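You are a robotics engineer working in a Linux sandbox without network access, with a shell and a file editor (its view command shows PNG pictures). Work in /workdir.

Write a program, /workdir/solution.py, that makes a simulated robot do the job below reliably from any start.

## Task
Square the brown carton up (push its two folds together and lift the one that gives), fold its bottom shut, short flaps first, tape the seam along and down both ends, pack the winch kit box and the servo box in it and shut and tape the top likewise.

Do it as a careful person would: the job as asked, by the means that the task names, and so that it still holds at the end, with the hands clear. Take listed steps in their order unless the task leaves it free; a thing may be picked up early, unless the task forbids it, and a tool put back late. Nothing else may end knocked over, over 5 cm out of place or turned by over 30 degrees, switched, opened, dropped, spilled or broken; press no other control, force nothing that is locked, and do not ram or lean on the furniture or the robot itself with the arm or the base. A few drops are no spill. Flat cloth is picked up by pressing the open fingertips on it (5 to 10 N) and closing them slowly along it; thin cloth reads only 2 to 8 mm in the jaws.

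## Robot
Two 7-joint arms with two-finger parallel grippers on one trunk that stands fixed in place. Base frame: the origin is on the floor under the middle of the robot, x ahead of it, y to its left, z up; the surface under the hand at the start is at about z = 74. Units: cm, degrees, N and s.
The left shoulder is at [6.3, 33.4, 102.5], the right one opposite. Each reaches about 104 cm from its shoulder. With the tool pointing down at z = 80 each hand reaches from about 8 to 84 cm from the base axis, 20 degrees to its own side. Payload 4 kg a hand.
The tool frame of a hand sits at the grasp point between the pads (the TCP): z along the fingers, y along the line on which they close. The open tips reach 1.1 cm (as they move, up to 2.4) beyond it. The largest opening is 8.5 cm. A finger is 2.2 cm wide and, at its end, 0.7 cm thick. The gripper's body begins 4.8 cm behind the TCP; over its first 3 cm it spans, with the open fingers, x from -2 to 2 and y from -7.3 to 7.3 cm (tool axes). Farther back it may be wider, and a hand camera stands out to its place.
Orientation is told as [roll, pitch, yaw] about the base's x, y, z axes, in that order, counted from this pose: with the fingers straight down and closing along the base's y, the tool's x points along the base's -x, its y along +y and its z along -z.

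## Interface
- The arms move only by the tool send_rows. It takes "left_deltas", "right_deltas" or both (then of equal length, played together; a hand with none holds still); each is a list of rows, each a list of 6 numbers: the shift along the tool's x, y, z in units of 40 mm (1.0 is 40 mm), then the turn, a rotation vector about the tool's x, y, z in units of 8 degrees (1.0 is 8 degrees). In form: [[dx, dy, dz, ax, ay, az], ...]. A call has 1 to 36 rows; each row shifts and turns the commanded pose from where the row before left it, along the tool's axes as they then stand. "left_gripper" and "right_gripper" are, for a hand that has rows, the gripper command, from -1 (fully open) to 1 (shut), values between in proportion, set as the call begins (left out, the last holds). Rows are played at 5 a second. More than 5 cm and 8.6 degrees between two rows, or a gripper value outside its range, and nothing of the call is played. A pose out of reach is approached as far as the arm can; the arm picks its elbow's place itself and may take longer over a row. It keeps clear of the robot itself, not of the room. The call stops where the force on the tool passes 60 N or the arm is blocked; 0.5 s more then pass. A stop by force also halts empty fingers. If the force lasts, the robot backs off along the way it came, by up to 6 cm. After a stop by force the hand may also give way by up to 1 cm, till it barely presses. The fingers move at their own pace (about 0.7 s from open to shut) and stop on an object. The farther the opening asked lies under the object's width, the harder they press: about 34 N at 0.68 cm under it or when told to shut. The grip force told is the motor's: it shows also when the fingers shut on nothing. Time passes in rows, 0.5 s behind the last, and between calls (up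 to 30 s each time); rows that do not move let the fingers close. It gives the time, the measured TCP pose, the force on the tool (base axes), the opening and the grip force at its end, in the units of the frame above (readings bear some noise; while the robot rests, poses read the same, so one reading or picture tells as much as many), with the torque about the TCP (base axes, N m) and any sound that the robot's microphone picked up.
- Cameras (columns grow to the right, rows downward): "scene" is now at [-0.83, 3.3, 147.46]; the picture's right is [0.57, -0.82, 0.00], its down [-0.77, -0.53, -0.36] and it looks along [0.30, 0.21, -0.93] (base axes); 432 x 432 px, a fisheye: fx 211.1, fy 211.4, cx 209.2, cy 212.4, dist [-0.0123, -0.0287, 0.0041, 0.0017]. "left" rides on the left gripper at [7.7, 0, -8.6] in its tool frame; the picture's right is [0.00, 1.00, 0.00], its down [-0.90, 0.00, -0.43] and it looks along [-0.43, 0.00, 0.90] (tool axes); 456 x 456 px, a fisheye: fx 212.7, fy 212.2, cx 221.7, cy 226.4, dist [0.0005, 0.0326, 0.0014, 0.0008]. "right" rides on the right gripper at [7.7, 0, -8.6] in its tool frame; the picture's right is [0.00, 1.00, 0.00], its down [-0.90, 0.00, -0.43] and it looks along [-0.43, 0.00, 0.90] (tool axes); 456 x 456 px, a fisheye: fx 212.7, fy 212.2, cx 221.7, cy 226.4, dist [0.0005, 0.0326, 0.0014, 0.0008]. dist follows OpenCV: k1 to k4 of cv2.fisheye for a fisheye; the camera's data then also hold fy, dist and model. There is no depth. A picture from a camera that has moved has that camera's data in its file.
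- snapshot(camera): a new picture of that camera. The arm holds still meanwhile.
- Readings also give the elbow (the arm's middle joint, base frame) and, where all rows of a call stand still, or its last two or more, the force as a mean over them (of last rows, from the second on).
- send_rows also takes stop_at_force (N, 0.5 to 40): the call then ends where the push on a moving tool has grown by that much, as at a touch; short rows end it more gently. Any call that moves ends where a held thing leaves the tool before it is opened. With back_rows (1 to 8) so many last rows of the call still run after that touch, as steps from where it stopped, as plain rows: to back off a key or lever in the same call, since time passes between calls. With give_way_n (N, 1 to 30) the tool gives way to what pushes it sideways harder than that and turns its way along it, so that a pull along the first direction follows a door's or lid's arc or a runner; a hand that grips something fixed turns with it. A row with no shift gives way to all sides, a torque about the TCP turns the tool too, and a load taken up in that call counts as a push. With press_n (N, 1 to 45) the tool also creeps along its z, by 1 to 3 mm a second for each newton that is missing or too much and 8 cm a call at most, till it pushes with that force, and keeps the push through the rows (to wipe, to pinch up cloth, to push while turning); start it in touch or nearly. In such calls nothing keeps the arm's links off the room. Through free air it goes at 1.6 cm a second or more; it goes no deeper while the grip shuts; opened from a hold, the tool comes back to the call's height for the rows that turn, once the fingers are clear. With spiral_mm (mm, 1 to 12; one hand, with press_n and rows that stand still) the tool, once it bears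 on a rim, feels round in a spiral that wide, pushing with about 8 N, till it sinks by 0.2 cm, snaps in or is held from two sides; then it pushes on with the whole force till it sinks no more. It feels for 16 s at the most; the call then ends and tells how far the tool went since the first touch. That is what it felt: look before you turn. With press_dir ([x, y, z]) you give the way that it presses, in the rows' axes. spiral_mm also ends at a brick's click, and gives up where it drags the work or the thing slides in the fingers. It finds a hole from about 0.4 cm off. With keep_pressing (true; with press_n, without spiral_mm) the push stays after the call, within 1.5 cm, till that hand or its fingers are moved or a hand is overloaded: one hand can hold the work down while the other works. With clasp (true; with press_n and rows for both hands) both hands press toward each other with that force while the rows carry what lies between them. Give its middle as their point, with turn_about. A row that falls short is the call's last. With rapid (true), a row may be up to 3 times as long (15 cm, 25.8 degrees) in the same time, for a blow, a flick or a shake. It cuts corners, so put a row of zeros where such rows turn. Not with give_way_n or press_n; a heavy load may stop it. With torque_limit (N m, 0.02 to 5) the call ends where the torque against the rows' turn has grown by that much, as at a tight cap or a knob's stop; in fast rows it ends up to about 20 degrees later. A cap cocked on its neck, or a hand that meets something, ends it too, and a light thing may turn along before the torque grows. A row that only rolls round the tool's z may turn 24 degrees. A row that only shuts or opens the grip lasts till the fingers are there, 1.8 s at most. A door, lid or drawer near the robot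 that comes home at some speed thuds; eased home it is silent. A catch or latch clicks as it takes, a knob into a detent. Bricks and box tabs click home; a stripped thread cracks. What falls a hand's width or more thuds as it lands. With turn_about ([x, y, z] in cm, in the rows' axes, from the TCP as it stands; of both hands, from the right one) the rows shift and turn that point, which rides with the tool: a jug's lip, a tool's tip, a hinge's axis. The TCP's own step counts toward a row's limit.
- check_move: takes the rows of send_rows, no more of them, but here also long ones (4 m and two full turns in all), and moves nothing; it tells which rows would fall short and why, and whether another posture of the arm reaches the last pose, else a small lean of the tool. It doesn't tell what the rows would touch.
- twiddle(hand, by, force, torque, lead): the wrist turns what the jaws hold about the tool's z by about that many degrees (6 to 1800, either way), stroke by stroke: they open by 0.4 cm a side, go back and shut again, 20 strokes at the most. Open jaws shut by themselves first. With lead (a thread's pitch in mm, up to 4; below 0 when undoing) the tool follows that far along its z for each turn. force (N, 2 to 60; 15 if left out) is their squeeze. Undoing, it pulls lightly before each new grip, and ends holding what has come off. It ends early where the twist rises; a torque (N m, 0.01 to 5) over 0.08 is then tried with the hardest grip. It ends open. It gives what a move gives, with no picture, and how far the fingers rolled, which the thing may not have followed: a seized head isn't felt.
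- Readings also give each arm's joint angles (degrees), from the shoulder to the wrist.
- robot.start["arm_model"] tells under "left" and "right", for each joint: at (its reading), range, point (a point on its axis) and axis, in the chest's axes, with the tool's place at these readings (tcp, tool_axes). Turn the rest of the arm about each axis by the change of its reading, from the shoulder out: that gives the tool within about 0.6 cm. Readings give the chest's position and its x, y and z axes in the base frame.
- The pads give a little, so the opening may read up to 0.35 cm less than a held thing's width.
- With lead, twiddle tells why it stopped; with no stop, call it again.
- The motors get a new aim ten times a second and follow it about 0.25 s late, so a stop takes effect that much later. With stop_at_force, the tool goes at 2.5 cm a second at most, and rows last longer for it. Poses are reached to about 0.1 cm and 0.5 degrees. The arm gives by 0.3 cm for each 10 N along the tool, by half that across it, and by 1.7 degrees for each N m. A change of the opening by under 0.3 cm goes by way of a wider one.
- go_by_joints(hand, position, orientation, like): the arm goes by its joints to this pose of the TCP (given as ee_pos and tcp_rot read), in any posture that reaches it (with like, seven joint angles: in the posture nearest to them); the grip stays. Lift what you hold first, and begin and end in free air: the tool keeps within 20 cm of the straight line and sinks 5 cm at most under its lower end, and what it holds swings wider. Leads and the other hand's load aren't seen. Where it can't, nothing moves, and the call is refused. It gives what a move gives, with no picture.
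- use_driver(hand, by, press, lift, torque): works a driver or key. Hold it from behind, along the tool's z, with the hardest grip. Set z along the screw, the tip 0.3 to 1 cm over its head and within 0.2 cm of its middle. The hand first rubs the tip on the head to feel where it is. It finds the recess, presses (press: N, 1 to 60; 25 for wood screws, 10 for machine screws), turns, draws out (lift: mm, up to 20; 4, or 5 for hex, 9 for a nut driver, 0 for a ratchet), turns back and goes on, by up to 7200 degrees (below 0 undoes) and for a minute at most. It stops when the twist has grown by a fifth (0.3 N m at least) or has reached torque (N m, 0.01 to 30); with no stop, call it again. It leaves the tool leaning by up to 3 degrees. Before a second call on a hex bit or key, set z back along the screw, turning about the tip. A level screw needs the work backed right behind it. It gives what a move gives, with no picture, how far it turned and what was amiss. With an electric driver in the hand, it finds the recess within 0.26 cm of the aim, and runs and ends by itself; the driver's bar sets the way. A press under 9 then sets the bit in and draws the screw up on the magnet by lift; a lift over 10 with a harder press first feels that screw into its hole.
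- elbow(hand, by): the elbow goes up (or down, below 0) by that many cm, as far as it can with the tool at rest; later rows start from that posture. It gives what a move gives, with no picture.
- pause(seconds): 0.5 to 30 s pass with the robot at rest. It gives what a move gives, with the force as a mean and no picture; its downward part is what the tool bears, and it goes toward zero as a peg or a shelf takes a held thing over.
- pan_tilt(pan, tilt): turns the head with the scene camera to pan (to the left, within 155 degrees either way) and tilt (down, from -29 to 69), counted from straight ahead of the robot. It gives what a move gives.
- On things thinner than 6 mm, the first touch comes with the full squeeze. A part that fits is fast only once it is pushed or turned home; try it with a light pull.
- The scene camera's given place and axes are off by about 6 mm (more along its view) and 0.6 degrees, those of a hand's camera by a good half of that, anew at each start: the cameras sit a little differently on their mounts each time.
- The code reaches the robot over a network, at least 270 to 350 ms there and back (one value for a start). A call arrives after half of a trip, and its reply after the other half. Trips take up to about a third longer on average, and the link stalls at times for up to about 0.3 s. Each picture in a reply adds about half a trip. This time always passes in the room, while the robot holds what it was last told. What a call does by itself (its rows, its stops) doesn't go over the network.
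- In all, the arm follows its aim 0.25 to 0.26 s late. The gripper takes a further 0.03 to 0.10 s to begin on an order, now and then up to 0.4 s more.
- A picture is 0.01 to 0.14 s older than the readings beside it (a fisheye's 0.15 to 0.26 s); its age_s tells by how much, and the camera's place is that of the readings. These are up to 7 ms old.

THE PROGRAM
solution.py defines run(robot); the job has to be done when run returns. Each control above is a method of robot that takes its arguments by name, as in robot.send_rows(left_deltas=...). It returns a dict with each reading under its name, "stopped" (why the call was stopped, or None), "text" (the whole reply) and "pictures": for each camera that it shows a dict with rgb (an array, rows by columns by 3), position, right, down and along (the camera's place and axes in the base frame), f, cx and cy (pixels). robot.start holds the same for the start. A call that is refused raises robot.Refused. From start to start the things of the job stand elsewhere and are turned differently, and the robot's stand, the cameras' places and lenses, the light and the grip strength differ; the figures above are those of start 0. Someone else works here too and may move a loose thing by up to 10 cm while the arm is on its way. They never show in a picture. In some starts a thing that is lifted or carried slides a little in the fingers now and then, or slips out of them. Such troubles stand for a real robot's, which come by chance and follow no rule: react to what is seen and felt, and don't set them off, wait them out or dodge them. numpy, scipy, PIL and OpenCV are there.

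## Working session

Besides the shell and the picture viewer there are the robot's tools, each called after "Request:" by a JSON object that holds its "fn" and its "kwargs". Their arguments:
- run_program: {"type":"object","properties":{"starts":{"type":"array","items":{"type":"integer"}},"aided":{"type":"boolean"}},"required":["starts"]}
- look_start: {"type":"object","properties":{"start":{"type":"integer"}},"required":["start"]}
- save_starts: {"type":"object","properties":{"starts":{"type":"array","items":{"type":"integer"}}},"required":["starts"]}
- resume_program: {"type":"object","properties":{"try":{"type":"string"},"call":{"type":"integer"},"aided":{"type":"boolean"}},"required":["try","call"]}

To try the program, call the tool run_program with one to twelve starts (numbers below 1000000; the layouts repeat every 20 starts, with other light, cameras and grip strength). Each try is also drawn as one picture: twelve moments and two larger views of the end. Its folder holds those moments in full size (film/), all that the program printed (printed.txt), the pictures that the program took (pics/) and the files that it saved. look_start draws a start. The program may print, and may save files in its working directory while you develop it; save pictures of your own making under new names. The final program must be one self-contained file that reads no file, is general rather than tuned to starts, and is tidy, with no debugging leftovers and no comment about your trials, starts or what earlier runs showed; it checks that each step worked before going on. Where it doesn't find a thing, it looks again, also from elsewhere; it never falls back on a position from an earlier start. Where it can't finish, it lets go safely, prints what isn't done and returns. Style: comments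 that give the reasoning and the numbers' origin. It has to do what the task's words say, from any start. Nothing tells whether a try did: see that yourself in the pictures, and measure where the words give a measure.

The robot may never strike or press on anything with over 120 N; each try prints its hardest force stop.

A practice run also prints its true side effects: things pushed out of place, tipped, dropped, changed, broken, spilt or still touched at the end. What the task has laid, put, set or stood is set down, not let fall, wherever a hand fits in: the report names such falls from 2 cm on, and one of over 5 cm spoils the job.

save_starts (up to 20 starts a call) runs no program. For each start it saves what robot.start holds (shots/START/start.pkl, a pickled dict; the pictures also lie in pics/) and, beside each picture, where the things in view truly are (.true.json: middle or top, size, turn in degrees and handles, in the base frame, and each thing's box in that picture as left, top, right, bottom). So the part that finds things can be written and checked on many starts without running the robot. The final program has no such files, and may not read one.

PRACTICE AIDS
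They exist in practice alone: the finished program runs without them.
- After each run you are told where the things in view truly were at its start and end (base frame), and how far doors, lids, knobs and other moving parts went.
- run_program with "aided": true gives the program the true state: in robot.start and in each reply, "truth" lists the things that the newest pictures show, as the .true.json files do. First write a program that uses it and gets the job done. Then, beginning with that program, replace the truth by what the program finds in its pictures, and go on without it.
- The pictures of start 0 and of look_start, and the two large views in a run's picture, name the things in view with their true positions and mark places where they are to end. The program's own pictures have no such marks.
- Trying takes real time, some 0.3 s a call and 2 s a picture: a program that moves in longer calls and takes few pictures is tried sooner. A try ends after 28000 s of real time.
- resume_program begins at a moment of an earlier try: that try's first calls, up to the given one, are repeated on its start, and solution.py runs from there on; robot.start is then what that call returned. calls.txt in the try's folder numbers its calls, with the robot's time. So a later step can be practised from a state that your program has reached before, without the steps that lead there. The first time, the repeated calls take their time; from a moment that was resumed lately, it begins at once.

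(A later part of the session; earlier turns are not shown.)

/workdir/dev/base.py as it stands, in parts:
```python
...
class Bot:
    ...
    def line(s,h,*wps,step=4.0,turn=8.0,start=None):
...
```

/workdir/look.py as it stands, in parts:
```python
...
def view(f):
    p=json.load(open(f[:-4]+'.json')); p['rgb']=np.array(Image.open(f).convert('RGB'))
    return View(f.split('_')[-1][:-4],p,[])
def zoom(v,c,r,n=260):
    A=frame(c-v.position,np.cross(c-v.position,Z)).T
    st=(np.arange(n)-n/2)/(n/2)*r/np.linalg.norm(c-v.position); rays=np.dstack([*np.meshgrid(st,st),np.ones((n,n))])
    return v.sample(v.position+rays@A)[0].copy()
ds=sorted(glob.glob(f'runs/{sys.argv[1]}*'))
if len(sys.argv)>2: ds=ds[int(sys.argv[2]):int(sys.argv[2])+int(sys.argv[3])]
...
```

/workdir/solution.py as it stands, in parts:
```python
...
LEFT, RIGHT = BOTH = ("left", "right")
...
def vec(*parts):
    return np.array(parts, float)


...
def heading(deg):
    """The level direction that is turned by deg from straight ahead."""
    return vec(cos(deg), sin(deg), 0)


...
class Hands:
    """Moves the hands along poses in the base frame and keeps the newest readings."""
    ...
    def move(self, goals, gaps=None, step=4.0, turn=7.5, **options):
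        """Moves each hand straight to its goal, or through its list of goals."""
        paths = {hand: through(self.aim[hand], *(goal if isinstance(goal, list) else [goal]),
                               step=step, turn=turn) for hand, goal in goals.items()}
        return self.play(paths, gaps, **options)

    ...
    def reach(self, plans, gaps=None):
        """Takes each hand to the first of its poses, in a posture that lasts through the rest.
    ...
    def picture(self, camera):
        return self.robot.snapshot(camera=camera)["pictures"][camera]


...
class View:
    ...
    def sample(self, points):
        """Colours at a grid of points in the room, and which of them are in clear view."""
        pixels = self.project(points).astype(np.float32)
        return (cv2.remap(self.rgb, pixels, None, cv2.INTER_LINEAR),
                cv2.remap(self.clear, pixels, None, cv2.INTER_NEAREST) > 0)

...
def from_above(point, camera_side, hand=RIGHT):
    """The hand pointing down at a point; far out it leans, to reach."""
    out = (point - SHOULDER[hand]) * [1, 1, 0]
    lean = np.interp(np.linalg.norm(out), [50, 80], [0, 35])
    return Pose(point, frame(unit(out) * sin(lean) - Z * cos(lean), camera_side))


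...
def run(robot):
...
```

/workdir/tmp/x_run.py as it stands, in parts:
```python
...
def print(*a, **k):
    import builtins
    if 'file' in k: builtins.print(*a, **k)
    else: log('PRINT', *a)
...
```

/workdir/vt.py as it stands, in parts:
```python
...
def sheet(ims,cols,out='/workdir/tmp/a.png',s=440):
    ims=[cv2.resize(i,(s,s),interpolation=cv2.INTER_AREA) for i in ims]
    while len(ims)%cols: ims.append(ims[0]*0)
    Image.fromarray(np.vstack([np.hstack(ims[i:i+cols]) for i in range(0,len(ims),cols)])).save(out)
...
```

```bash
cd /workdir && sed -n 1,29p solution.py; sed -n 222,392p solution.py; sed -n 1036,1150p solution.py
```

```text
"""Erect a flat carton, tape its bottom, pack two boxes in it and tape its top.

Units are cm, degrees and N; places are in the robot's base frame.
"""
import itertools
import math
from collections import namedtuple
from contextlib import suppress

import cv2
import numpy as np
from scipy.optimize import minimize
from scipy.spatial.transform import Rotation

X, Y, Z = np.eye(3)
LEFT, RIGHT = BOTH = ("left", "right")
SIDE = {LEFT: 1.0, RIGHT: -1.0}
TABLE = 74.0
TRIES = 7                             # at each step, before the job is given up

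Pose = namedtuple("Pose", "p R")


class Trouble(Exception):
    """A step did not go as planned; the caller may clear the hands and try again."""


# ------------------------------------------------------------------ geometry

# -------------------------------------------------------------------- motion

DOWN = np.diag([-1.0, 1.0, -1.0])     # tool axes at roll, pitch and yaw 0
OPEN, SHUT = 8.5, 0.0


def tip_length(gap):
    """How far the fingertips reach beyond the TCP; they swing back as they open."""
    return float(np.interp(gap, [0, 3, 5, 7, 8.5], [2.4, 2.3, 2.05, 1.6, 1.1]))


def putting(point, R, part):
    """The pose with axes R that puts a part of the hand (tool axes) at the point."""
    return Pose(point - R @ part, R)


class Hands:
    """Moves the hands along poses in the base frame and keeps the newest readings."""

    def __init__(self, robot):
        self.robot = robot
        self.reading = robot.start
        self.arm = {hand: Arm(robot.start, hand) for hand in BOTH}
        self.aim = {hand: self.pose(hand) for hand in BOTH}
        self.loaded = set()           # hands that hold something
        self.heard = []

    def pose(self, hand):
        angles = self.reading[hand + "_tcp_rot"]
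        return Pose(vec(*self.reading[hand + "_ee_pos"]),
                    Rotation.from_euler("xyz", angles, degrees=True).as_matrix() @ DOWN)

    def force(self, hand):
        return vec(*self.reading[hand + "_wrist_force"])

    def gap(self, hand):
        return self.reading[hand + "_finger_gap"]

    def joints(self, hand):
        return vec(*self.reading[hand + "_joint angles"])

    def call(self, name, keep=(), **arguments):
        """Calls the robot. Hands not named in keep take their next rows from where they are."""
        try:
            self.reading = getattr(self.robot, name)(**arguments)
        except self.robot.Refused as refusal:
            raise Trouble(f"{name} was refused: {refusal}") from None
        for hand in BOTH:
            if hand not in keep or self.reading["stopped"]:
                self.aim[hand] = self.pose(hand)
        self.heard += [line for line in self.reading["text"].splitlines() if "heard" in line]
        return self.reading["stopped"]

    def count(self, sound):
        return sum(line.count(sound) for line in self.heard)

    def at_rest(self, hand):
        """Once a push is off, the hand is where it aims."""
        self.aim[hand] = self.pose(hand)

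    def rows(self, hand, path):
        poses = [self.aim[hand]] + path
        return [np.r_[a.R.T @ (b.p - a.p) / 4, turn_of(a.R.T @ b.R) / 8].tolist()
                for a, b in zip(poses, poses[1:])]

    def play(self, paths, gaps=None, **options):
        """Plays a path for one hand or both. Tells whether a wanted touch ended it."""
        count = max(map(len, paths.values()))
        paths = {hand: path + path[-1:] * (count - len(path)) for hand, path in paths.items()}
        feeling = "press_n" in options
        arguments = {hand + "_deltas": self.rows(hand, path[:36]) for hand, path in paths.items()}
        for hand, gap in (gaps or {}).items():
            arguments[hand + "_gripper"] = 1 - 2 * gap / OPEN
        stopped = self.call("send_rows", keep=() if feeling else paths, **arguments, **options)
        # Whatever is carried here is over 2 cm thick.
        emptied = {hand for hand in self.loaded if self.gap(hand) < 1.2}
        if emptied:
            self.loaded -= emptied
            raise Trouble("the load slipped out of the hand")
        if stopped and "left the tool" in stopped:
            # Fingers that come off a surface give this stop too. Only shutting tells of a loss.
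            for hand in [hand for hand in self.loaded if hand + " hand" in stopped]:
                self.jaws({hand: SHUT})
            return self.play({hand: self.rest_of(hand, path) for hand, path in paths.items()},
                             gaps, **options)
        if stopped:
            if "stop_at_force" in options:
                return True
            raise Trouble(stopped)
        for hand, path in paths.items() if not feeling else ():
            self.aim[hand] = path[:36][-1]
            miss = np.linalg.norm(self.pose(hand).p - self.aim[hand].p)
            # Unloaded, the hand is where it aims, so the sum of the rows cannot drift.
            if miss > 2.5 or hand not in self.loaded and np.linalg.norm(self.force(hand)) < 2.5:
                self.aim[hand] = self.pose(hand)
            if miss > 2.5:
                raise Trouble(f"the {hand} hand fell {miss:.0f} cm short")
        if count > 36:
            return self.play({hand: path[36:] for hand, path in paths.items()}, **options)
        return False

    def follow(self, paths, **options):
        """Makes the steps of these paths from wherever pressing has taken each hand."""
        for first in range(0, len(next(iter(paths.values()))) - 1, 36):
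            self.aim.update({hand: path[first] for hand, path in paths.items()})
            self.play({hand: path[first + 1:first + 37] for hand, path in paths.items()}, **options)
            if any(apart(paths[hand][:first + 37][-1], self.pose(hand)) > 6 for hand in paths):
                raise Trouble("the hands have strayed from their way")

    def rest_of(self, hand, path):
        here = self.aim[hand]
        index = nearest(path, here)
        return between(here, path[index]) + path[index + 1:]

    def move(self, goals, gaps=None, step=4.0, turn=7.5, **options):
        """Moves each hand straight to its goal, or through its list of goals."""
        paths = {hand: through(self.aim[hand], *(goal if isinstance(goal, list) else [goal]),
                               step=step, turn=turn) for hand, goal in goals.items()}
        return self.play(paths, gaps, **options)

    def shift(self, shifts, **options):
        return self.move({hand: shifted(self.aim[hand], by) for hand, by in shifts.items()},
                         **options)

    def jaws(self, gaps):
        self.play({hand: [self.aim[hand]] for hand in gaps}, gaps)

    def press(self, hand, path, direction, force, **options):
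        """Follows the path while pushing along direction (base axes) with that force."""
        self.play({hand: path}, press_n=force,
                  press_dir=(self.aim[hand].R.T @ direction).tolist(), **options)

    def lasting(self, hand, poses):
        """How well the present posture lasts through these poses, and the best posture for them."""
        arm, now = self.arm[hand], self.joints(hand)
        path = poses[:1] + through(*poses, step=9, turn=18)
        as_is = arm.merit(now, between(self.aim[hand], poses[0], 9, 18) + path)
        # 12 degrees of margin cover what the robot's own choice of elbow adds.
        return (as_is, None) if as_is >= 12 else arm.plan(path, now, as_is)

    def reach(self, plans, gaps=None):
        """Takes each hand to the first of its poses, in a posture that lasts through the rest.

        Rows are preferred: they go straight, while a move by the joints swings out.
        """
        for hand, poses in plans.items():
            merit, posture = self.lasting(hand, poses)
            if merit == -math.inf:
                raise Trouble(f"the {hand} hand cannot reach {np.round(poses[0].p)}")
            if posture is not None:
                angles = Rotation.from_matrix(poses[0].R @ DOWN).as_euler("xyz", degrees=True)
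                stopped = self.call("go_by_joints", hand=hand, position=poses[0].p.tolist(),
                                    orientation=angles.tolist(), like=posture.tolist())
                if stopped:
                    raise Trouble(stopped)
        self.move({hand: poses[0] for hand, poses in plans.items()}, gaps)

    def reaches(self, hand, path):
        reply = self.robot.check_move(**{hand + "_deltas": self.rows(hand, path)})
        return "(row" not in reply["text"]      # it names each row that falls short

    def picture(self, camera):
        return self.robot.snapshot(camera=camera)["pictures"][camera]


# ---------------------------------------------------------------- the things

# Colour classes of a pixel. HIDDEN is the robot itself or outside the picture.
HIDDEN, PLAIN, BRIGHT, SHADE, DARK, BROWN, RED, GREEN, BLUE, TEAL = range(10)




# ------------------------------------------------------------------- the job

class Job:
    """The steps. Each checks its own result, and each can be begun again after a mishap."""

    def __init__(self, robot):
        self.hands = Hands(robot)
        self.eyes = Eyes(self.hands)
        self.tries = 0                # how often the present step has failed
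        self.pan = None
        self.edge = None              # x of the table's front edge
        self.bench = None             # where the carton is worked on
        self.carton = None
        self.forms = {0: flat_carton()}   # how the carton may look now, by what each look means
        self.form = 0
        self.on_flaps = True          # it stands on its open flaps, bottom up
        self.boxes = (Box("winch kit box", GREEN, 12.0, 5.5, 4.4),
                      Box("servo box", BLUE, 7.5, 5.0, 3.6))
        self.gun = self.gun_home = None
        self.put_back = None          # puts down what a hand holds
        self.balks = 0                # how often in a row the fingers did not get round a box
        self.pushes = 0               # how often the flat carton's folds have been pushed
        self.taped = False            # the present seam has its strip

    # ---- looking

    def watch_pose(self, hand):
        """Up at the side, where the camera sees the carton past the fingers."""
        ahead = (0, -7, 6)[self.tries % 3]
        return Pose(self.bench.point(up=34) + vec(ahead, 24 * SIDE[hand], 0),
                    leaning(-SIDE[hand] * Y, 40))

    def turn_head(self):
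        """Each new try looks from elsewhere."""
        pan = (-10, 12, -32)[self.tries % 3]
        if pan != self.pan:
            self.hands.call("pan_tilt", pan=pan, tilt=55)
            self.pan = pan

    def watch(self, *hands):
        self.turn_head()
        self.hands.reach({hand: [self.watch_pose(hand)] for hand in hands or BOTH})

    def withdraw(self, by, height=31):
        """Each hand moves off by its shift and rises over the flaps."""
        goals = {}
        for hand, shift in by.items():
            off = shifted(self.hands.aim[hand], shift)
            goals[hand] = [off, Pose(at_height(off.p, max(off.p[2], TABLE + height)), off.R)]
        self.hands.move(goals, step=3)

    def find(self, forms, guess, least, sight):
        """Looks near a thing's last place, then on the whole table; gives its form and place."""
        for near in [guess, None] if guess else [None]:
            fits = {form: sight.fit(shape, near) if near else sight.search(shape)
                    for form, shape in forms.items()}
            form = max(fits, key=lambda form: fits[form].evidence * abs(fits[form].share))
            if fits[form].share >= least:
                return form, fits[form].place
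        raise Trouble(f"the {forms[form].name} is not seen as it should be")

    def find_carton(self, guess=None, sight=None):
        guess = guess or self.carton
        self.form, place = self.find(self.forms, guess, 0.6, sight or self.eyes.look())
        self.carton = place.turned_near(guess.yaw if guess else 90)
        return self.carton

    def find_box(self, box, sight):
        """Six tenths of a box show its colour, but glare can bleach half of that. So a poor fit
        holds only if it is the best on the whole table."""
        fit = sight.fit(box.face_up, box.place, (0, 180)) if box.place else None
        if not fit or fit.share < 0.25 or fit.coloured < 0.15:
            fit = sight.search(box.face_up)
        if fit.coloured < 0.15:
            raise Trouble(f"the {box.name} is not seen")
        # A fall may turn it face down. The plain look then agrees by 0.8, some 0.2 more.
        plain = sight.fit(box.face_down, fit.place)
        box.place = (plain if plain.share > max(fit.share + 0.08, 0.55) else fit).place
        return box.place

    def find_gun(self, sight):
        self.gun = self.find({0: GUN}, self.gun, 0.45, sight)[1]
        return self.gun

    def still_there(self, *cameras):
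        """A last look before touching the carton: somebody may have moved it meanwhile."""
        before = self.carton
        now = self.find_carton(sight=self.eyes.look(*cameras))
        if now.distance(before) > 1.5 or abs(now.yaw - before.yaw) > 6:
            raise Trouble("the carton has been moved")

    def overview(self):
        """The whole table, seen from the head and from a hand high over each end."""
        self.turn_head()
        ahead, aside = ((40, 0), (50, -10), (34, 7))[self.tries % 3]
        self.hands.reach({LEFT: [Pose(vec(ahead, 26 + aside, TABLE + 32), leaning(-Y, 12))],
                          RIGHT: [Pose(vec(ahead, -48 - aside, TABLE + 32), leaning(Y, 12))]})
        return self.eyes.look()

    def survey(self):
        sight = self.overview()
        self.eyes.align_scene(sight, self.forms[0], self.find_carton(sight=sight))
        self.find_carton(sight=sight)
        self.find_gun(sight)
        for box in self.boxes:
            self.find_box(box, sight)
        self.edge = sight.table_edge()
        # Near the edge, for the gun needs room behind the carton; nearer than 41 the arm
        # folds up too far. The carton needs 24 cm from its middle to the gun's to turn round.
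        self.bench = Place(float(np.clip(self.edge + 20, 41, 45)), max(-14, self.gun.y + 24), 90)

    # ---- the boxes
```

```bash
cd /workdir && cmp solution.py old/solution_087.py
python3 - <<'E'
s=open('old/solution_087.py').read().split("def run(robot):")[0]
s+='''def run(robot):
    hands = Hands(robot)
    high, low = from_above(vec(66, -12, 102), X), from_above(vec(66, -12, 86), X)
    hands.reach({RIGHT: [high, low]})
    hands.picture(RIGHT)
    hands.move({RIGHT: low}, step=2, stop_at_force=4)
    hands.picture(RIGHT)
'''
open('solution.py','w').write(s)
E
tail -4 runs/087_start1039/calls.txt; sed -n 1001,1007p solution.py; grep -n "^LEG" solution.py
```

```text
379 830.6 s send_rows
380 830.9 s snapshot
381 831.3 s snapshot
382 831.8 s snapshot
def from_above(point, camera_side, hand=RIGHT):
    """The hand pointing down at a point; far out it leans, to reach."""
    out = (point - SHOULDER[hand]) * [1, 1, 0]
    lean = np.interp(np.linalg.norm(out), [50, 80], [0, 35])
    return Pose(point, frame(unit(out) * sin(lean) - Z * cos(lean), camera_side))


877:LEG = 4.9                             # the tape runs half-way down each end, as the leaflet shows
```

Request:
{"fn": "resume_program", "kwargs": {"try": "087_start1039", "call": 379, "aided": true}}

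```text
start 1039: the program ran to its end; ended at 844 s after 4 calls; force stops 0; side effects: none; picture: runs/088_start1039/film.png
truly, at the start (base frame, cm): winch kit box middle [56.6, 8.6, 76.2], turned -167.0 degrees; brown carton inside top [49.2, -8.5, 81.8], turned -101.0 degrees; servo box middle [48.2, 18.3, 75.8], turned -152.0 degrees; brown carton back wall middle [50.7, -24.0, 75.1], turned to 178.0 degrees (shut 90.0, open 0.0); brown carton back bottom flap middle [42.0, -22.3, 75.1], turned to 0.0 degrees (shut 90.0, open 0.0); brown carton back top flap middle [59.4, -25.7, 75.1], turned to 0.0 degrees (shut 90.0, open 0.0); brown carton left wall middle [54.3, -5.9, 74.8], turned to 2.0 degrees (shut 90.0, open 0.0); brown carton front bottom flap middle [44.9, -7.6, 74.2], turned to 0.0 degrees (shut 90.0, open 0.0); brown carton front top flap middle [62.3, -11.0, 74.2], turned to 0.0 degrees (shut 90.0, open 0.0); brown carton left bottom flap middle [45.9, -4.2, 74.8], turned to 0.0 degrees (shut 90.0, open 0.0); brown carton left top flap middle [62.6, -7.5, 74.8], turned to 0.0 degrees (shut 90.0, open 0.0); red tape gun middle [57.4, -50.5, 76.9], turned -1.0 degrees; carton leaflet middle [88.7, -24.4, 87.3], turned -81.0 degrees; teal club t-shirt middle [85.1, 23.2, 77.8]
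truly, at the end (base frame, cm): brown carton middle [46.2, -21.4, 79.2], turned -174.0 degrees; winch kit box middle [45.1, -13.8, 76.5], turned -84.0 degrees; brown carton inside top [45.4, -13.7, 74.8], turned -174.0 degrees; servo box middle [45.0, -13.6, 80.5], turned -84.0 degrees; brown carton left wall middle [56.3, -12.6, 79.2], turned to 88.3 degrees (shut 90.0, open 0.0); brown carton left top flap middle [52.5, -13.1, 83.8], turned to 91.2 degrees (shut 90.0, open 0.0); brown carton left bottom flap middle [52.5, -13.1, 74.5], turned to 89.7 degrees (shut 90.0, open 0.0); brown carton front top flap middle [45.8, -17.6, 84.3], turned to 90.3 degrees (shut 90.0, open 0.0); brown carton back top flap middle [44.5, -9.9, 84.3], turned to 90.4 degrees (shut 90.0, open 0.0); brown carton back wall middle [44.1, -6.1, 79.2], turned to 91.7 degrees (shut 90.0, open 0.0); brown carton front bottom flap middle [45.8, -17.6, 74.2], turned to 90.0 degrees (shut 90.0, open 0.0); brown carton back bottom flap middle [44.5, -9.9, 74.2], turned to 90.0 degrees (shut 90.0, open 0.0); carton leaflet middle [88.7, -24.4, 87.3], turned -81.0 degrees; brown carton right wall middle [34.0, -14.9, 79.2], turned to 88.3 degrees (shut 90.0, open 0.0); red tape gun middle [57.2, -50.2, 76.9], turned 0.0 degrees; teal club t-shirt middle [85.1, 23.2, 77.8]
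truly, parts that move: brown carton back wall turns from 90 (shut) to 0 (open) degrees: 178 at the start, 45 to 178 on the way, 91.7 at the end; brown carton back bottom flap turns from 90 (shut) to 0 (open) degrees: 0 at the start, 0 to 90.3 on the way, 90 at the end; brown carton back top flap turns from 90 (shut) to 0 (open) degrees: 0 at the start, -7.3 to 90.4 on the way, 90.4 at the end; brown carton left wall turns from 90 (shut) to 0 (open) degrees: 2 at the start, 2 to 135 on the way, 88.3 at the end; brown carton front bottom flap turns from 90 (shut) to 0 (open) degrees: 0 at the start, 0 to 90.3 on the way, 90 at the end; brown carton front top flap turns from 90 (shut) to 0 (open) degrees: 0 at the start, -5.4 to 90.4 on the way, 90.3 at the end; brown carton left bottom flap turns from 90 (shut) to 0 (open) degrees: 0 at the start, 0 to 166.3 on the way, 89.7 at the end; brown carton left top flap turns from 90 (shut) to 0 (open) degrees: 0 at the start, 0 to 167.7 on the way, 91.2 at the end
```

```bash
cd /workdir && cp old/solution_087.py solution.py && ls runs/088_start1039/pics | grep png | tail -8 && python3 - <<'E'
import sys; sys.argv=['x','088']
exec(open('look.py').read().split("ds=sorted")[0])
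fs=sorted(glob.glob('runs/088_start1039/pics/*_right.png'))
v=view(fs[-1]); print(v.position)
c=vec(56.5,-12.6,79.2)
a=zoom(v,c,11,500)
# the far wall straight on, 1 cm grid marks
ac=heading(97.7)
u=np.linspace(-9,9,500); w=np.linspace(88,70,500)
P=c[None,None,:]*[1,1,0]+u[None,:,None]*ac+w[:,None,None]*Z
b=v.sample(P)[0].copy()
for z in range(74,86):
    y=int((88-z)/18*500); cv2.line(b,(0,y),(14,y),(255,0,255),1); cv2.putText(b,str(z),(16,y+4),0,.35,(255,0,255),1)
sheet([a,b],2,s=500)
E
```

```text
430_right.png
432_right.png
[ 71.12 -12.41  96.07]
```

View /workdir/tmp/a.png

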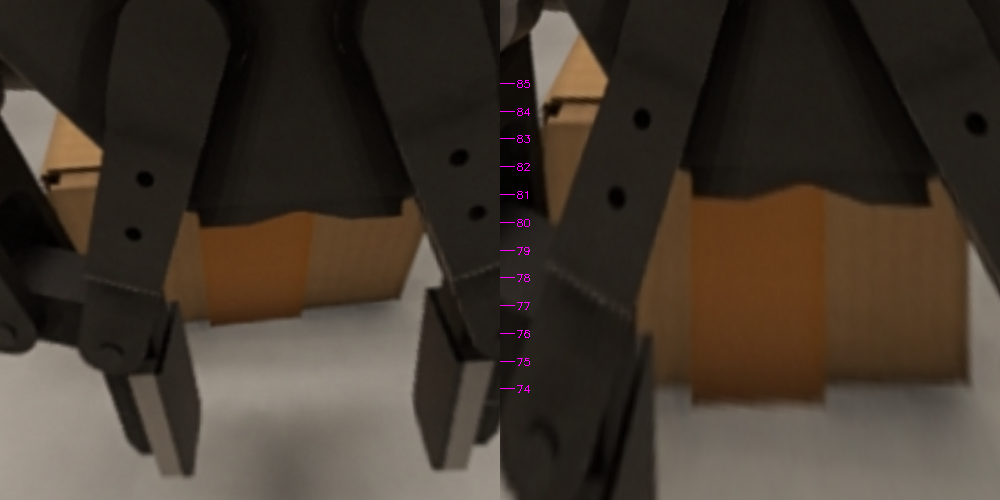

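```bash
cd /workdir && python3 - <<'E'
import sys; sys.argv=['x','088']
exec(open('look.py').read().split("ds=sorted")[0])
fs=sorted(glob.glob('runs/088_start1039/pics/*_right.png'))
v=view(fs[0]); print(v.position)
sheet([zoom(v,vec(56.5,-12.6,80),12,500),cv2.resize(np.array(Image.open(fs[0]).convert('RGB')),(500,500))],2,s=500)
E
cmp solution.py old/solution_087.py && echo restored
```

```text
[ 71.19 -13.3  112.39]
restored
```

View /workdir/tmp/a.png

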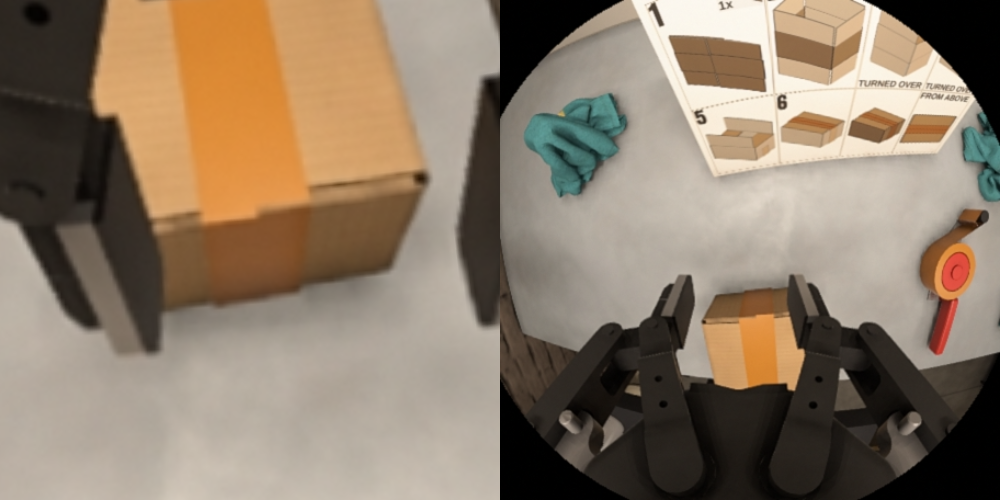

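Request:
{"fn": "run_program", "kwargs": {"starts": [1042,1043,1044,1045,1047,1048,1049,1050,1052,1053,1054,1055]}}

```text
start 1042: the program ran to its end; ended at 841 s after 365 calls; force stops 0; side effects: none; picture: runs/089_start1042/film.png
truly, at the start (base frame, cm): brown carton middle [49.7, -8.8, 74.2], turned -98.0 degrees; winch kit box middle [59.0, 20.4, 76.2], turned 9.0 degrees; brown carton inside top [45.3, -8.2, 81.8], turned -98.0 degrees; servo box middle [64.3, 9.2, 75.8], turned -25.0 degrees; brown carton back top flap middle [56.5, -24.8, 75.1], turned to 0.0 degrees (shut 90.0, open 0.0); brown carton back wall middle [47.7, -23.6, 75.1], turned to 178.0 degrees (shut 90.0, open 0.0); red tape gun middle [53.1, -48.4, 76.9], turned 10.0 degrees; brown carton back bottom flap middle [38.9, -22.4, 75.1], turned to 0.0 degrees (shut 90.0, open 0.0); brown carton front top flap middle [58.5, -9.9, 74.2], turned to 0.0 degrees (shut 90.0, open 0.0); brown carton left top flap middle [58.6, -6.4, 74.8], turned to 0.0 degrees (shut 90.0, open 0.0); brown carton left wall middle [50.2, -5.3, 74.8], turned to 2.0 degrees (shut 90.0, open 0.0); brown carton left bottom flap middle [41.8, -4.1, 74.8], turned to 0.0 degrees (shut 90.0, open 0.0); brown carton front bottom flap middle [40.9, -7.6, 74.2], turned to 0.0 degrees (shut 90.0, open 0.0); carton leaflet middle [88.2, -25.4, 87.3], turned -91.0 degrees; teal club t-shirt middle [85.1, 23.1, 77.8]
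truly, at the end (base frame, cm): brown carton middle [46.1, -21.8, 79.2], turned -175.0 degrees; brown carton front top flap middle [45.8, -18.0, 84.3], turned to 90.4 degrees (shut 90.0, open 0.0); brown carton back top flap middle [45.1, -10.3, 84.3], turned to 90.5 degrees (shut 90.0, open 0.0); brown carton back wall middle [44.8, -6.5, 79.2], turned to 90.4 degrees (shut 90.0, open 0.0); red tape gun middle [53.0, -48.6, 76.9], turned 10.0 degrees; brown carton right top flap middle [38.1, -14.7, 83.7], turned to 93.0 degrees (shut 90.0, open 0.0); brown carton left top flap middle [52.8, -13.5, 83.7], turned to 93.6 degrees (shut 90.0, open 0.0); brown carton right wall middle [34.3, -15.0, 79.2], turned to 89.6 degrees (shut 90.0, open 0.0); brown carton left wall middle [56.6, -13.2, 79.2], turned to 89.6 degrees (shut 90.0, open 0.0)
truly, parts that move: brown carton back top flap turns from 90 (shut) to 0 (open) degrees: 0 at the start, -7.1 to 90.5 on the way, 90.5 at the end; brown carton back wall turns from 90 (shut) to 0 (open) degrees: 178 at the start, 45 to 178 on the way, 90.4 at the end; brown carton back bottom flap turns from 90 (shut) to 0 (open) degrees: 0 at the start, 0 to 90.6 on the way, 90.2 at the end; brown carton front top flap turns from 90 (shut) to 0 (open) degrees: 0 at the start, -7.2 to 90.5 on the way, 90.4 at the end; brown carton left top flap turns from 90 (shut) to 0 (open) degrees: 0 at the start, 0 to 170.5 on the way, 93.6 at the end; brown carton left wall turns from 90 (shut) to 0 (open) degrees: 2 at the start, 2 to 135 on the way, 89.6 at the end; brown carton left bottom flap turns from 90 (shut) to 0 (open) degrees: 0 at the start, 0 to 169 on the way, 89.7 at the end; brown carton front bottom flap turns from 90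 (shut) to 0 (open) degrees: 0 at the start, -0.2 to 90.5 on the way, 90.1 at the end
Done: the carton is packed and taped.

start 1043: the program ran to its end; ended at 983 s after 432 calls; force stops 0; side effects: none; picture: runs/089_start1043/film.png
truly, at the start (base frame, cm): brown carton middle [50.9, -20.9, 74.2], turned -94.0 degrees; winch kit box middle [44.1, 13.5, 76.2], turned 13.0 degrees; brown carton inside top [46.4, -20.5, 81.8], turned -94.0 degrees; servo box middle [63.0, 11.5, 75.8], turned -165.0 degrees; brown carton back wall middle [49.7, -35.8, 75.1], turned to 178.0 degrees (shut 90.0, open 0.0); brown carton back bottom flap middle [40.8, -35.1, 75.1], turned to 0.0 degrees (shut 90.0, open 0.0); brown carton back top flap middle [58.6, -36.5, 75.1], turned to 0.0 degrees (shut 90.0, open 0.0); red tape gun middle [54.0, -55.6, 76.9], turned 20.0 degrees; brown carton front bottom flap middle [42.0, -20.2, 74.2], turned to 0.0 degrees (shut 90.0, open 0.0); brown carton left wall middle [51.1, -17.4, 74.8], turned to 2.0 degrees (shut 90.0, open 0.0); brown carton front top flap middle [59.7, -21.6, 74.2], turned to 0.0 degrees (shut 90.0, open 0.0); brown carton left bottom flap middle [42.7, -16.7, 74.8], turned to 0.0 degrees (shut 90.0, open 0.0); brown carton left top flap middle [59.6, -18.0, 74.8], turned to 0.0 degrees (shut 90.0, open 0.0); teal club t-shirt middle [85.1, 18.2, 77.8]; carton leaflet middle [88.2, -30.7, 87.3], turned -105.0 degrees
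truly, at the end (base frame, cm): brown carton middle [46.2, -21.7, 79.2], turned -174.0 degrees; brown carton front top flap middle [45.8, -17.9, 84.3], turned to 90.3 degrees (shut 90.0, open 0.0); brown carton back top flap middle [44.6, -10.3, 84.3], turned to 90.4 degrees (shut 90.0, open 0.0); brown carton back wall middle [44.2, -6.5, 79.2], turned to 91.7 degrees (shut 90.0, open 0.0); brown carton right top flap middle [37.8, -14.8, 83.8], turned to 92.2 degrees (shut 90.0, open 0.0); brown carton left top flap middle [52.5, -13.4, 83.7], turned to 92.9 degrees (shut 90.0, open 0.0); red tape gun middle [53.5, -55.3, 76.9], turned 20.0 degrees; brown carton right wall middle [34.1, -15.3, 79.2], turned to 88.3 degrees (shut 90.0, open 0.0); brown carton left wall middle [56.3, -12.9, 79.2], turned to 88.3 degrees (shut 90.0, open 0.0)
truly, parts that move: brown carton back wall turns from 90 (shut) to 0 (open) degrees: 178 at the start, 45.1 to 178 on the way, 91.7 at the end; brown carton back bottom flap turns from 90 (shut) to 0 (open) degrees: 0 at the start, 0 to 90.3 on the way, 90.1 at the end; brown carton back top flap turns from 90 (shut) to 0 (open) degrees: 0 at the start, -7 to 90.4 on the way, 90.4 at the end; brown carton front bottom flap turns from 90 (shut) to 0 (open) degrees: 0 at the start, -0.2 to 90.4 on the way, 90 at the end; brown carton left wall turns from 90 (shut) to 0 (open) degrees: 2 at the start, 2 to 134.9 on the way, 88.3 at the end; brown carton front top flap turns from 90 (shut) to 0 (open) degrees: 0 at the start, -7.3 to 90.4 on the way, 90.3 at the end; brown carton left bottom flap turns from 90 (shut) to 0 (open) degrees: 0 at the start, 0 to 165 on the way, 89.7 at the end; brown carton left top flap turns from 90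 (shut) to 0 (open) degrees: 0 at the start, 0 to 168.7 on the way, 92.9 at the end
Trouble: the load slipped out of the hand.
Trouble: the load slipped out of the hand.
Done: the carton is packed and taped.

start 1044: the program ran to its end; ended at 829 s after 380 calls; force stops 0; side effects: none; picture: runs/089_start1044/film.png
truly, at the start (base frame, cm): brown carton middle [39.5, -11.0, 74.2], turned -90.0 degrees; winch kit box middle [34.7, 18.0, 76.2], turned -5.0 degrees; brown carton inside top [35.0, -11.0, 81.8], turned -90.0 degrees; servo box middle [46.9, 9.5, 75.8], turned -21.0 degrees; brown carton back top flap middle [48.4, -26.0, 75.1], turned to 0.0 degrees (shut 90.0, open 0.0); brown carton back wall middle [39.5, -26.0, 75.1], turned to 178.0 degrees (shut 90.0, open 0.0); carton leaflet middle [67.5, -18.5, 87.3], turned -90.0 degrees; brown carton front top flap middle [48.4, -11.0, 74.2], turned to 0.0 degrees (shut 90.0, open 0.0); brown carton back bottom flap middle [30.6, -26.0, 75.1], turned to 0.0 degrees (shut 90.0, open 0.0); teal club t-shirt middle [70.1, 23.1, 77.8]; brown carton left top flap middle [48.0, -7.5, 74.8], turned to 0.0 degrees (shut 90.0, open 0.0); brown carton left wall middle [39.5, -7.5, 74.8], turned to 2.0 degrees (shut 90.0, open 0.0); brown carton front bottom flap middle [30.6, -11.0, 74.2], turned to 0.0 degrees (shut 90.0, open 0.0); red tape gun middle [40.5, -51.5, 76.9], turned 0.0 degrees; brown carton left bottom flap middle [31.0, -7.5, 74.8], turned to 0.0 degrees (shut 90.0, open 0.0)
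truly, at the end (base frame, cm): brown carton middle [39.2, -21.7, 79.2], turned -175.0 degrees; brown carton front top flap middle [38.9, -17.9, 84.3], turned to 90.3 degrees (shut 90.0, open 0.0); brown carton back top flap middle [37.9, -10.2, 84.3], turned to 90.4 degrees (shut 90.0, open 0.0); brown carton back wall middle [37.5, -6.4, 79.2], turned to 91.4 degrees (shut 90.0, open 0.0); red tape gun middle [40.9, -51.5, 76.9], turned 0.0 degrees; brown carton left top flap middle [45.7, -13.5, 83.8], turned to 91.7 degrees (shut 90.0, open 0.0); brown carton right top flap middle [31.0, -14.6, 83.8], turned to 91.7 degrees (shut 90.0, open 0.0); brown carton left wall middle [49.5, -13.0, 79.2], turned to 88.6 degrees (shut 90.0, open 0.0); brown carton right wall middle [27.2, -15.0, 79.2], turned to 88.6 degrees (shut 90.0, open 0.0); carton leaflet middle [67.5, -18.5, 87.3], turned -90.0 degrees; teal club t-shirt middle [70.1, 23.1, 77.8]
truly, parts that move: brown carton back top flap turns from 90 (shut) to 0 (open) degrees: 0 at the start, -7.4 to 90.4 on the way, 90.4 at the end; brown carton back wall turns from 90 (shut) to 0 (open) degrees: 178 at the start, 45 to 178 on the way, 91.4 at the end; brown carton front top flap turns from 90 (shut) to 0 (open) degrees: 0 at the start, -7.3 to 90.4 on the way, 90.3 at the end; brown carton back bottom flap turns from 90 (shut) to 0 (open) degrees: 0 at the start, 0 to 90.4 on the way, 90.1 at the end; brown carton left top flap turns from 90 (shut) to 0 (open) degrees: 0 at the start, 0 to 168 on the way, 91.7 at the end; brown carton left wall turns from 90 (shut) to 0 (open) degrees: 2 at the start, 2 to 135 on the way, 88.6 at the end; brown carton front bottom flap turns from 90 (shut) to 0 (open)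 degrees: 0 at the start, 0 to 90.5 on the way, 90 at the end; brown carton left bottom flap turns from 90 (shut) to 0 (open) degrees: 0 at the start, 0 to 172 on the way, 90.2 at the end
Done: the carton is packed and taped.

start 1045: the program ran to its end; ended at 922 s after 421 calls; force stops 0; side effects: none; picture: runs/089_start1045/film.png
truly, at the start (base frame, cm): brown carton middle [44.7, 0.0, 74.2], turned -77.0 degrees; winch kit box middle [33.9, 19.9, 76.2], turned 39.0 degrees; brown carton inside top [40.3, -1.0, 81.8], turned -77.0 degrees; servo box middle [47.8, 33.0, 75.8], turned -143.0 degrees; brown carton back wall middle [48.1, -14.6, 75.1], turned to 178.0 degrees (shut 90.0, open 0.0); brown carton back bottom flap middle [39.5, -16.7, 75.1], turned to 0.0 degrees (shut 90.0, open 0.0); brown carton back top flap middle [56.8, -12.6, 75.1], turned to 0.0 degrees (shut 90.0, open 0.0); brown carton left wall middle [43.9, 3.4, 74.8], turned to 2.0 degrees (shut 90.0, open 0.0); brown carton front bottom flap middle [36.0, -2.1, 74.2], turned to 0.0 degrees (shut 90.0, open 0.0); brown carton left bottom flap middle [35.6, 1.4, 74.8], turned to 0.0 degrees (shut 90.0, open 0.0); teal club t-shirt middle [75.1, 33.1, 77.8]; brown carton front top flap middle [53.3, 2.0, 74.2], turned to 0.0 degrees (shut 90.0, open 0.0); brown carton left top flap middle [52.1, 5.3, 74.8], turned to 0.0 degrees (shut 90.0, open 0.0); red tape gun middle [43.3, -35.1, 76.9], turned 14.0 degrees; carton leaflet middle [77.2, -11.8, 87.3], turned -83.0 degrees
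truly, at the end (base frame, cm): brown carton middle [42.5, -18.5, 79.2], turned -175.0 degrees; red tape gun middle [43.3, -35.0, 76.9], turned 15.0 degrees; brown carton front top flap middle [42.2, -14.7, 84.3], turned to 90.3 degrees (shut 90.0, open 0.0); brown carton back top flap middle [41.2, -7.1, 84.3], turned to 90.4 degrees (shut 90.0, open 0.0); brown carton back wall middle [40.9, -3.3, 79.2], turned to 91.8 degrees (shut 90.0, open 0.0); brown carton left top flap middle [49.1, -10.4, 83.8], turned to 91.7 degrees (shut 90.0, open 0.0); brown carton right top flap middle [34.4, -11.4, 83.8], turned to 91.3 degrees (shut 90.0, open 0.0); brown carton left wall middle [52.9, -10.0, 79.2], turned to 88.2 degrees (shut 90.0, open 0.0); brown carton right wall middle [30.6, -11.8, 79.2], turned to 88.2 degrees (shut 90.0, open 0.0)
truly, parts that move: brown carton back wall turns from 90 (shut) to 0 (open) degrees: 178 at the start, 45 to 178 on the way, 91.8 at the end; brown carton back bottom flap turns from 90 (shut) to 0 (open) degrees: 0 at the start, 0 to 90.4 on the way, 90.1 at the end; brown carton back top flap turns from 90 (shut) to 0 (open) degrees: 0 at the start, -7.5 to 90.4 on the way, 90.4 at the end; brown carton left wall turns from 90 (shut) to 0 (open) degrees: 2 at the start, 2 to 135 on the way, 88.2 at the end; brown carton front bottom flap turns from 90 (shut) to 0 (open) degrees: 0 at the start, -0.2 to 90.4 on the way, 90 at the end; brown carton left bottom flap turns from 90 (shut) to 0 (open) degrees: 0 at the start, 0 to 172 on the way, 90.6 at the end; brown carton front top flap turns from 90 (shut) to 0 (open) degrees: 0 at the start, -7 to 90.4 on the way, 90.3 at the end; brown carton left top flap turns from 90 (shut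) to 0 (open) degrees: 0 at the start, 0 to 168.5 on the way, 91.7 at the end
Trouble: the winch kit box has been moved.
Trouble: the carton sprang back to 74 degrees.
Done: the carton is packed and taped.

start 1047: the program ran to its end; ended at 862 s after 385 calls; force stops 0; side effects: none; picture: runs/089_start1047/film.png
truly, at the start (base frame, cm): brown carton middle [46.2, -6.5, 74.2], turned -103.0 degrees; winch kit box middle [44.0, 14.3, 76.2], turned 142.0 degrees; brown carton inside top [41.8, -5.5, 81.8], turned -103.0 degrees; servo box middle [59.4, 15.9, 75.8], turned 103.0 degrees; brown carton back top flap middle [51.4, -23.1, 75.1], turned to 0.0 degrees (shut 90.0, open 0.0); brown carton back wall middle [42.7, -21.1, 75.1], turned to 178.0 degrees (shut 90.0, open 0.0); brown carton back bottom flap middle [34.1, -19.0, 75.1], turned to 0.0 degrees (shut 90.0, open 0.0); brown carton front top flap middle [54.8, -8.5, 74.2], turned to 0.0 degrees (shut 90.0, open 0.0); brown carton left top flap middle [55.2, -5.0, 74.8], turned to 0.0 degrees (shut 90.0, open 0.0); brown carton left wall middle [47.0, -3.1, 74.8], turned to 2.0 degrees (shut 90.0, open 0.0); brown carton front bottom flap middle [37.5, -4.4, 74.2], turned to 0.0 degrees (shut 90.0, open 0.0); carton leaflet middle [79.8, -26.2, 87.3], turned -86.0 degrees; brown carton left bottom flap middle [38.7, -1.1, 74.8], turned to 0.0 degrees (shut 90.0, open 0.0); red tape gun middle [48.9, -51.4, 76.9], turned 5.0 degrees; teal club t-shirt middle [80.1, 23.2, 77.8]
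truly, at the end (base frame, cm): brown carton middle [46.2, -21.8, 79.2], turned -175.0 degrees; brown carton front top flap middle [45.9, -18.0, 84.3], turned to 90.4 degrees (shut 90.0, open 0.0); brown carton back top flap middle [45.1, -10.3, 84.3], turned to 90.4 degrees (shut 90.0, open 0.0); brown carton back wall middle [44.8, -6.5, 79.2], turned to 90.8 degrees (shut 90.0, open 0.0); red tape gun middle [49.2, -51.1, 76.9], turned 6.0 degrees; brown carton right top flap middle [38.1, -14.8, 83.8], turned to 92.2 degrees (shut 90.0, open 0.0); brown carton left top flap middle [52.8, -13.6, 83.7], turned to 92.9 degrees (shut 90.0, open 0.0); brown carton right wall middle [34.3, -15.1, 79.2], turned to 89.2 degrees (shut 90.0, open 0.0); carton leaflet middle [79.8, -26.2, 87.3], turned -86.0 degrees
truly, parts that move: brown carton back top flap turns from 90 (shut) to 0 (open) degrees: 0 at the start, -7.9 to 90.4 on the way, 90.4 at the end; brown carton back wall turns from 90 (shut) to 0 (open) degrees: 178 at the start, 45 to 178 on the way, 90.8 at the end; brown carton back bottom flap turns from 90 (shut) to 0 (open) degrees: 0 at the start, 0 to 90.4 on the way, 90.1 at the end; brown carton front top flap turns from 90 (shut) to 0 (open) degrees: 0 at the start, -7.9 to 90.5 on the way, 90.4 at the end; brown carton left top flap turns from 90 (shut) to 0 (open) degrees: 0 at the start, 0 to 171 on the way, 92.9 at the end; brown carton left wall turns from 90 (shut) to 0 (open) degrees: 2 at the start, 2 to 135 on the way, 89.2 at the end; brown carton front bottom flap turns from 90 (shut) to 0 (open) degrees: 0 at the start, 0 to 90.4 on the way, 90 at the end; brown carton left bottom flap turns from 90 (shut) to 0 (open) degrees: 0 at the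 start, 0 to 172 on the way, 91.3 at the end
Done: the carton is packed and taped.

start 1048: the program ran to its end; ended at 836 s after 365 calls; force stops 0; side effects: none; picture: runs/089_start1048/film.png
truly, at the start (base frame, cm): brown carton middle [49.6, 1.4, 74.2], turned -94.0 degrees; winch kit box middle [33.9, 28.1, 76.2], turned -65.0 degrees; brown carton inside top [45.1, 1.7, 81.8], turned -94.0 degrees; servo box middle [55.6, 27.2, 75.8], turned -74.0 degrees; brown carton back top flap middle [57.3, -14.2, 75.1], turned to 0.0 degrees (shut 90.0, open 0.0); brown carton back wall middle [48.5, -13.6, 75.1], turned to 178.0 degrees (shut 90.0, open 0.0); brown carton back bottom flap middle [39.6, -12.9, 75.1], turned to 0.0 degrees (shut 90.0, open 0.0); brown carton front top flap middle [58.5, 0.7, 74.2], turned to 0.0 degrees (shut 90.0, open 0.0); brown carton left top flap middle [58.3, 4.2, 74.8], turned to 0.0 degrees (shut 90.0, open 0.0); brown carton left wall middle [49.9, 4.9, 74.8], turned to 2.0 degrees (shut 90.0, open 0.0); carton leaflet middle [78.7, -9.9, 87.3], turned -107.0 degrees; brown carton front bottom flap middle [40.7, 2.0, 74.2], turned to 0.0 degrees (shut 90.0, open 0.0); teal club t-shirt middle [75.1, 33.1, 77.8]; brown carton left bottom flap middle [41.4, 5.5, 74.8], turned to 0.0 degrees (shut 90.0, open 0.0); red tape gun middle [45.5, -45.9, 76.9], turned 18.0 degrees
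truly, at the end (base frame, cm): brown carton middle [42.7, -21.8, 79.2], turned -175.0 degrees; brown carton front top flap middle [42.4, -18.0, 84.3], turned to 90.3 degrees (shut 90.0, open 0.0); brown carton back top flap middle [41.4, -10.3, 84.3], turned to 90.4 degrees (shut 90.0, open 0.0); red tape gun middle [45.8, -45.8, 76.9], turned 18.0 degrees; brown carton back wall middle [41.1, -6.5, 79.2], turned to 91.4 degrees (shut 90.0, open 0.0); brown carton left top flap middle [49.2, -13.6, 83.7], turned to 92.5 degrees (shut 90.0, open 0.0); brown carton right top flap middle [34.5, -14.7, 83.8], turned to 92.4 degrees (shut 90.0, open 0.0); brown carton left wall middle [53.0, -13.2, 79.2], turned to 88.6 degrees (shut 90.0, open 0.0); brown carton right wall middle [30.7, -15.1, 79.2], turned to 88.6 degrees (shut 90.0, open 0.0)
truly, parts that move: brown carton back top flap turns from 90 (shut) to 0 (open) degrees: 0 at the start, -7.4 to 90.4 on the way, 90.4 at the end; brown carton back wall turns from 90 (shut) to 0 (open) degrees: 178 at the start, 45 to 178 on the way, 91.4 at the end; brown carton back bottom flap turns from 90 (shut) to 0 (open) degrees: 0 at the start, 0 to 90.4 on the way, 90.2 at the end; brown carton front top flap turns from 90 (shut) to 0 (open) degrees: 0 at the start, -7.4 to 90.4 on the way, 90.3 at the end; brown carton left top flap turns from 90 (shut) to 0 (open) degrees: 0 at the start, 0 to 169.9 on the way, 92.5 at the end; brown carton left wall turns from 90 (shut) to 0 (open) degrees: 2 at the start, 2 to 135 on the way, 88.6 at the end; brown carton front bottom flap turns from 90 (shut) to 0 (open) degrees: 0 at the start, -0.3 to 90.4 on the way, 90.1 at the end; brown carton left bottom flap turns from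 90 (shut) to 0 (open) degrees: 0 at the start, 0 to 169.2 on the way, 89.7 at the end
Done: the carton is packed and taped.

start 1049: the program ran to its end; ended at 1078 s after 470 calls; force stops 0; side effects: none; picture: runs/089_start1049/film.png
truly, at the start (base frame, cm): brown carton middle [49.3, -5.7, 74.2], turned -89.0 degrees; winch kit box middle [34.0, 11.0, 76.2], turned -11.0 degrees; brown carton inside top [44.9, -5.7, 81.8], turned -89.0 degrees; servo box middle [42.3, 20.8, 75.8], turned 145.0 degrees; brown carton back wall middle [49.5, -20.7, 75.1], turned to 178.0 degrees (shut 90.0, open 0.0); brown carton back top flap middle [58.4, -20.5, 75.1], turned to 0.0 degrees (shut 90.0, open 0.0); brown carton back bottom flap middle [40.6, -20.8, 75.1], turned to 0.0 degrees (shut 90.0, open 0.0); brown carton front top flap middle [58.2, -5.6, 74.2], turned to 0.0 degrees (shut 90.0, open 0.0); brown carton left wall middle [49.3, -2.2, 74.8], turned to 2.0 degrees (shut 90.0, open 0.0); brown carton front bottom flap middle [40.4, -5.8, 74.2], turned to 0.0 degrees (shut 90.0, open 0.0); brown carton left top flap middle [57.8, -2.1, 74.8], turned to 0.0 degrees (shut 90.0, open 0.0); brown carton left bottom flap middle [40.8, -2.3, 74.8], turned to 0.0 degrees (shut 90.0, open 0.0); carton leaflet middle [78.7, -16.4, 87.3], turned -85.0 degrees; red tape gun middle [44.6, -47.5, 76.9], turned 24.0 degrees; teal club t-shirt middle [75.1, 28.1, 77.8]
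truly, at the end (base frame, cm): brown carton middle [43.0, -21.6, 79.2], turned -174.0 degrees; brown carton back top flap middle [41.4, -10.2, 84.3], turned to 90.4 degrees (shut 90.0, open 0.0); brown carton front top flap middle [42.6, -17.8, 84.3], turned to 90.2 degrees (shut 90.0, open 0.0); brown carton back wall middle [41.0, -6.4, 79.2], turned to 91.7 degrees (shut 90.0, open 0.0); red tape gun middle [44.7, -47.2, 76.9], turned 24.0 degrees; brown carton right top flap middle [34.7, -14.6, 83.7], turned to 93.1 degrees (shut 90.0, open 0.0); brown carton left top flap middle [49.4, -13.3, 83.8], turned to 92.0 degrees (shut 90.0, open 0.0); brown carton right wall middle [30.9, -15.1, 79.2], turned to 88.3 degrees (shut 90.0, open 0.0); brown carton left wall middle [53.1, -12.8, 79.2], turned to 88.3 degrees (shut 90.0, open 0.0)
truly, parts that move: brown carton back wall turns from 90 (shut) to 0 (open) degrees: 178 at the start, 45 to 178 on the way, 91.7 at the end; brown carton back top flap turns from 90 (shut) to 0 (open) degrees: 0 at the start, -7.6 to 90.5 on the way, 90.4 at the end; brown carton back bottom flap turns from 90 (shut) to 0 (open) degrees: 0 at the start, 0 to 90.4 on the way, 90.1 at the end; brown carton front top flap turns from 90 (shut) to 0 (open) degrees: 0 at the start, -7.5 to 90.4 on the way, 90.2 at the end; brown carton left wall turns from 90 (shut) to 0 (open) degrees: 2 at the start, 2 to 135 on the way, 88.3 at the end; brown carton front bottom flap turns from 90 (shut) to 0 (open) degrees: 0 at the start, 0 to 90.4 on the way, 90 at the end; brown carton left top flap turns from 90 (shut) to 0 (open) degrees: 0 at the start, 0 to 168.4 on the way, 92 at the end; brown carton left bottom flap turns from 90 (shut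) to 0 (open) degrees: 0 at the start, 0 to 168.6 on the way, 89.7 at the end
Trouble: the strip of tape is not whole.
Done: the carton is packed and taped.

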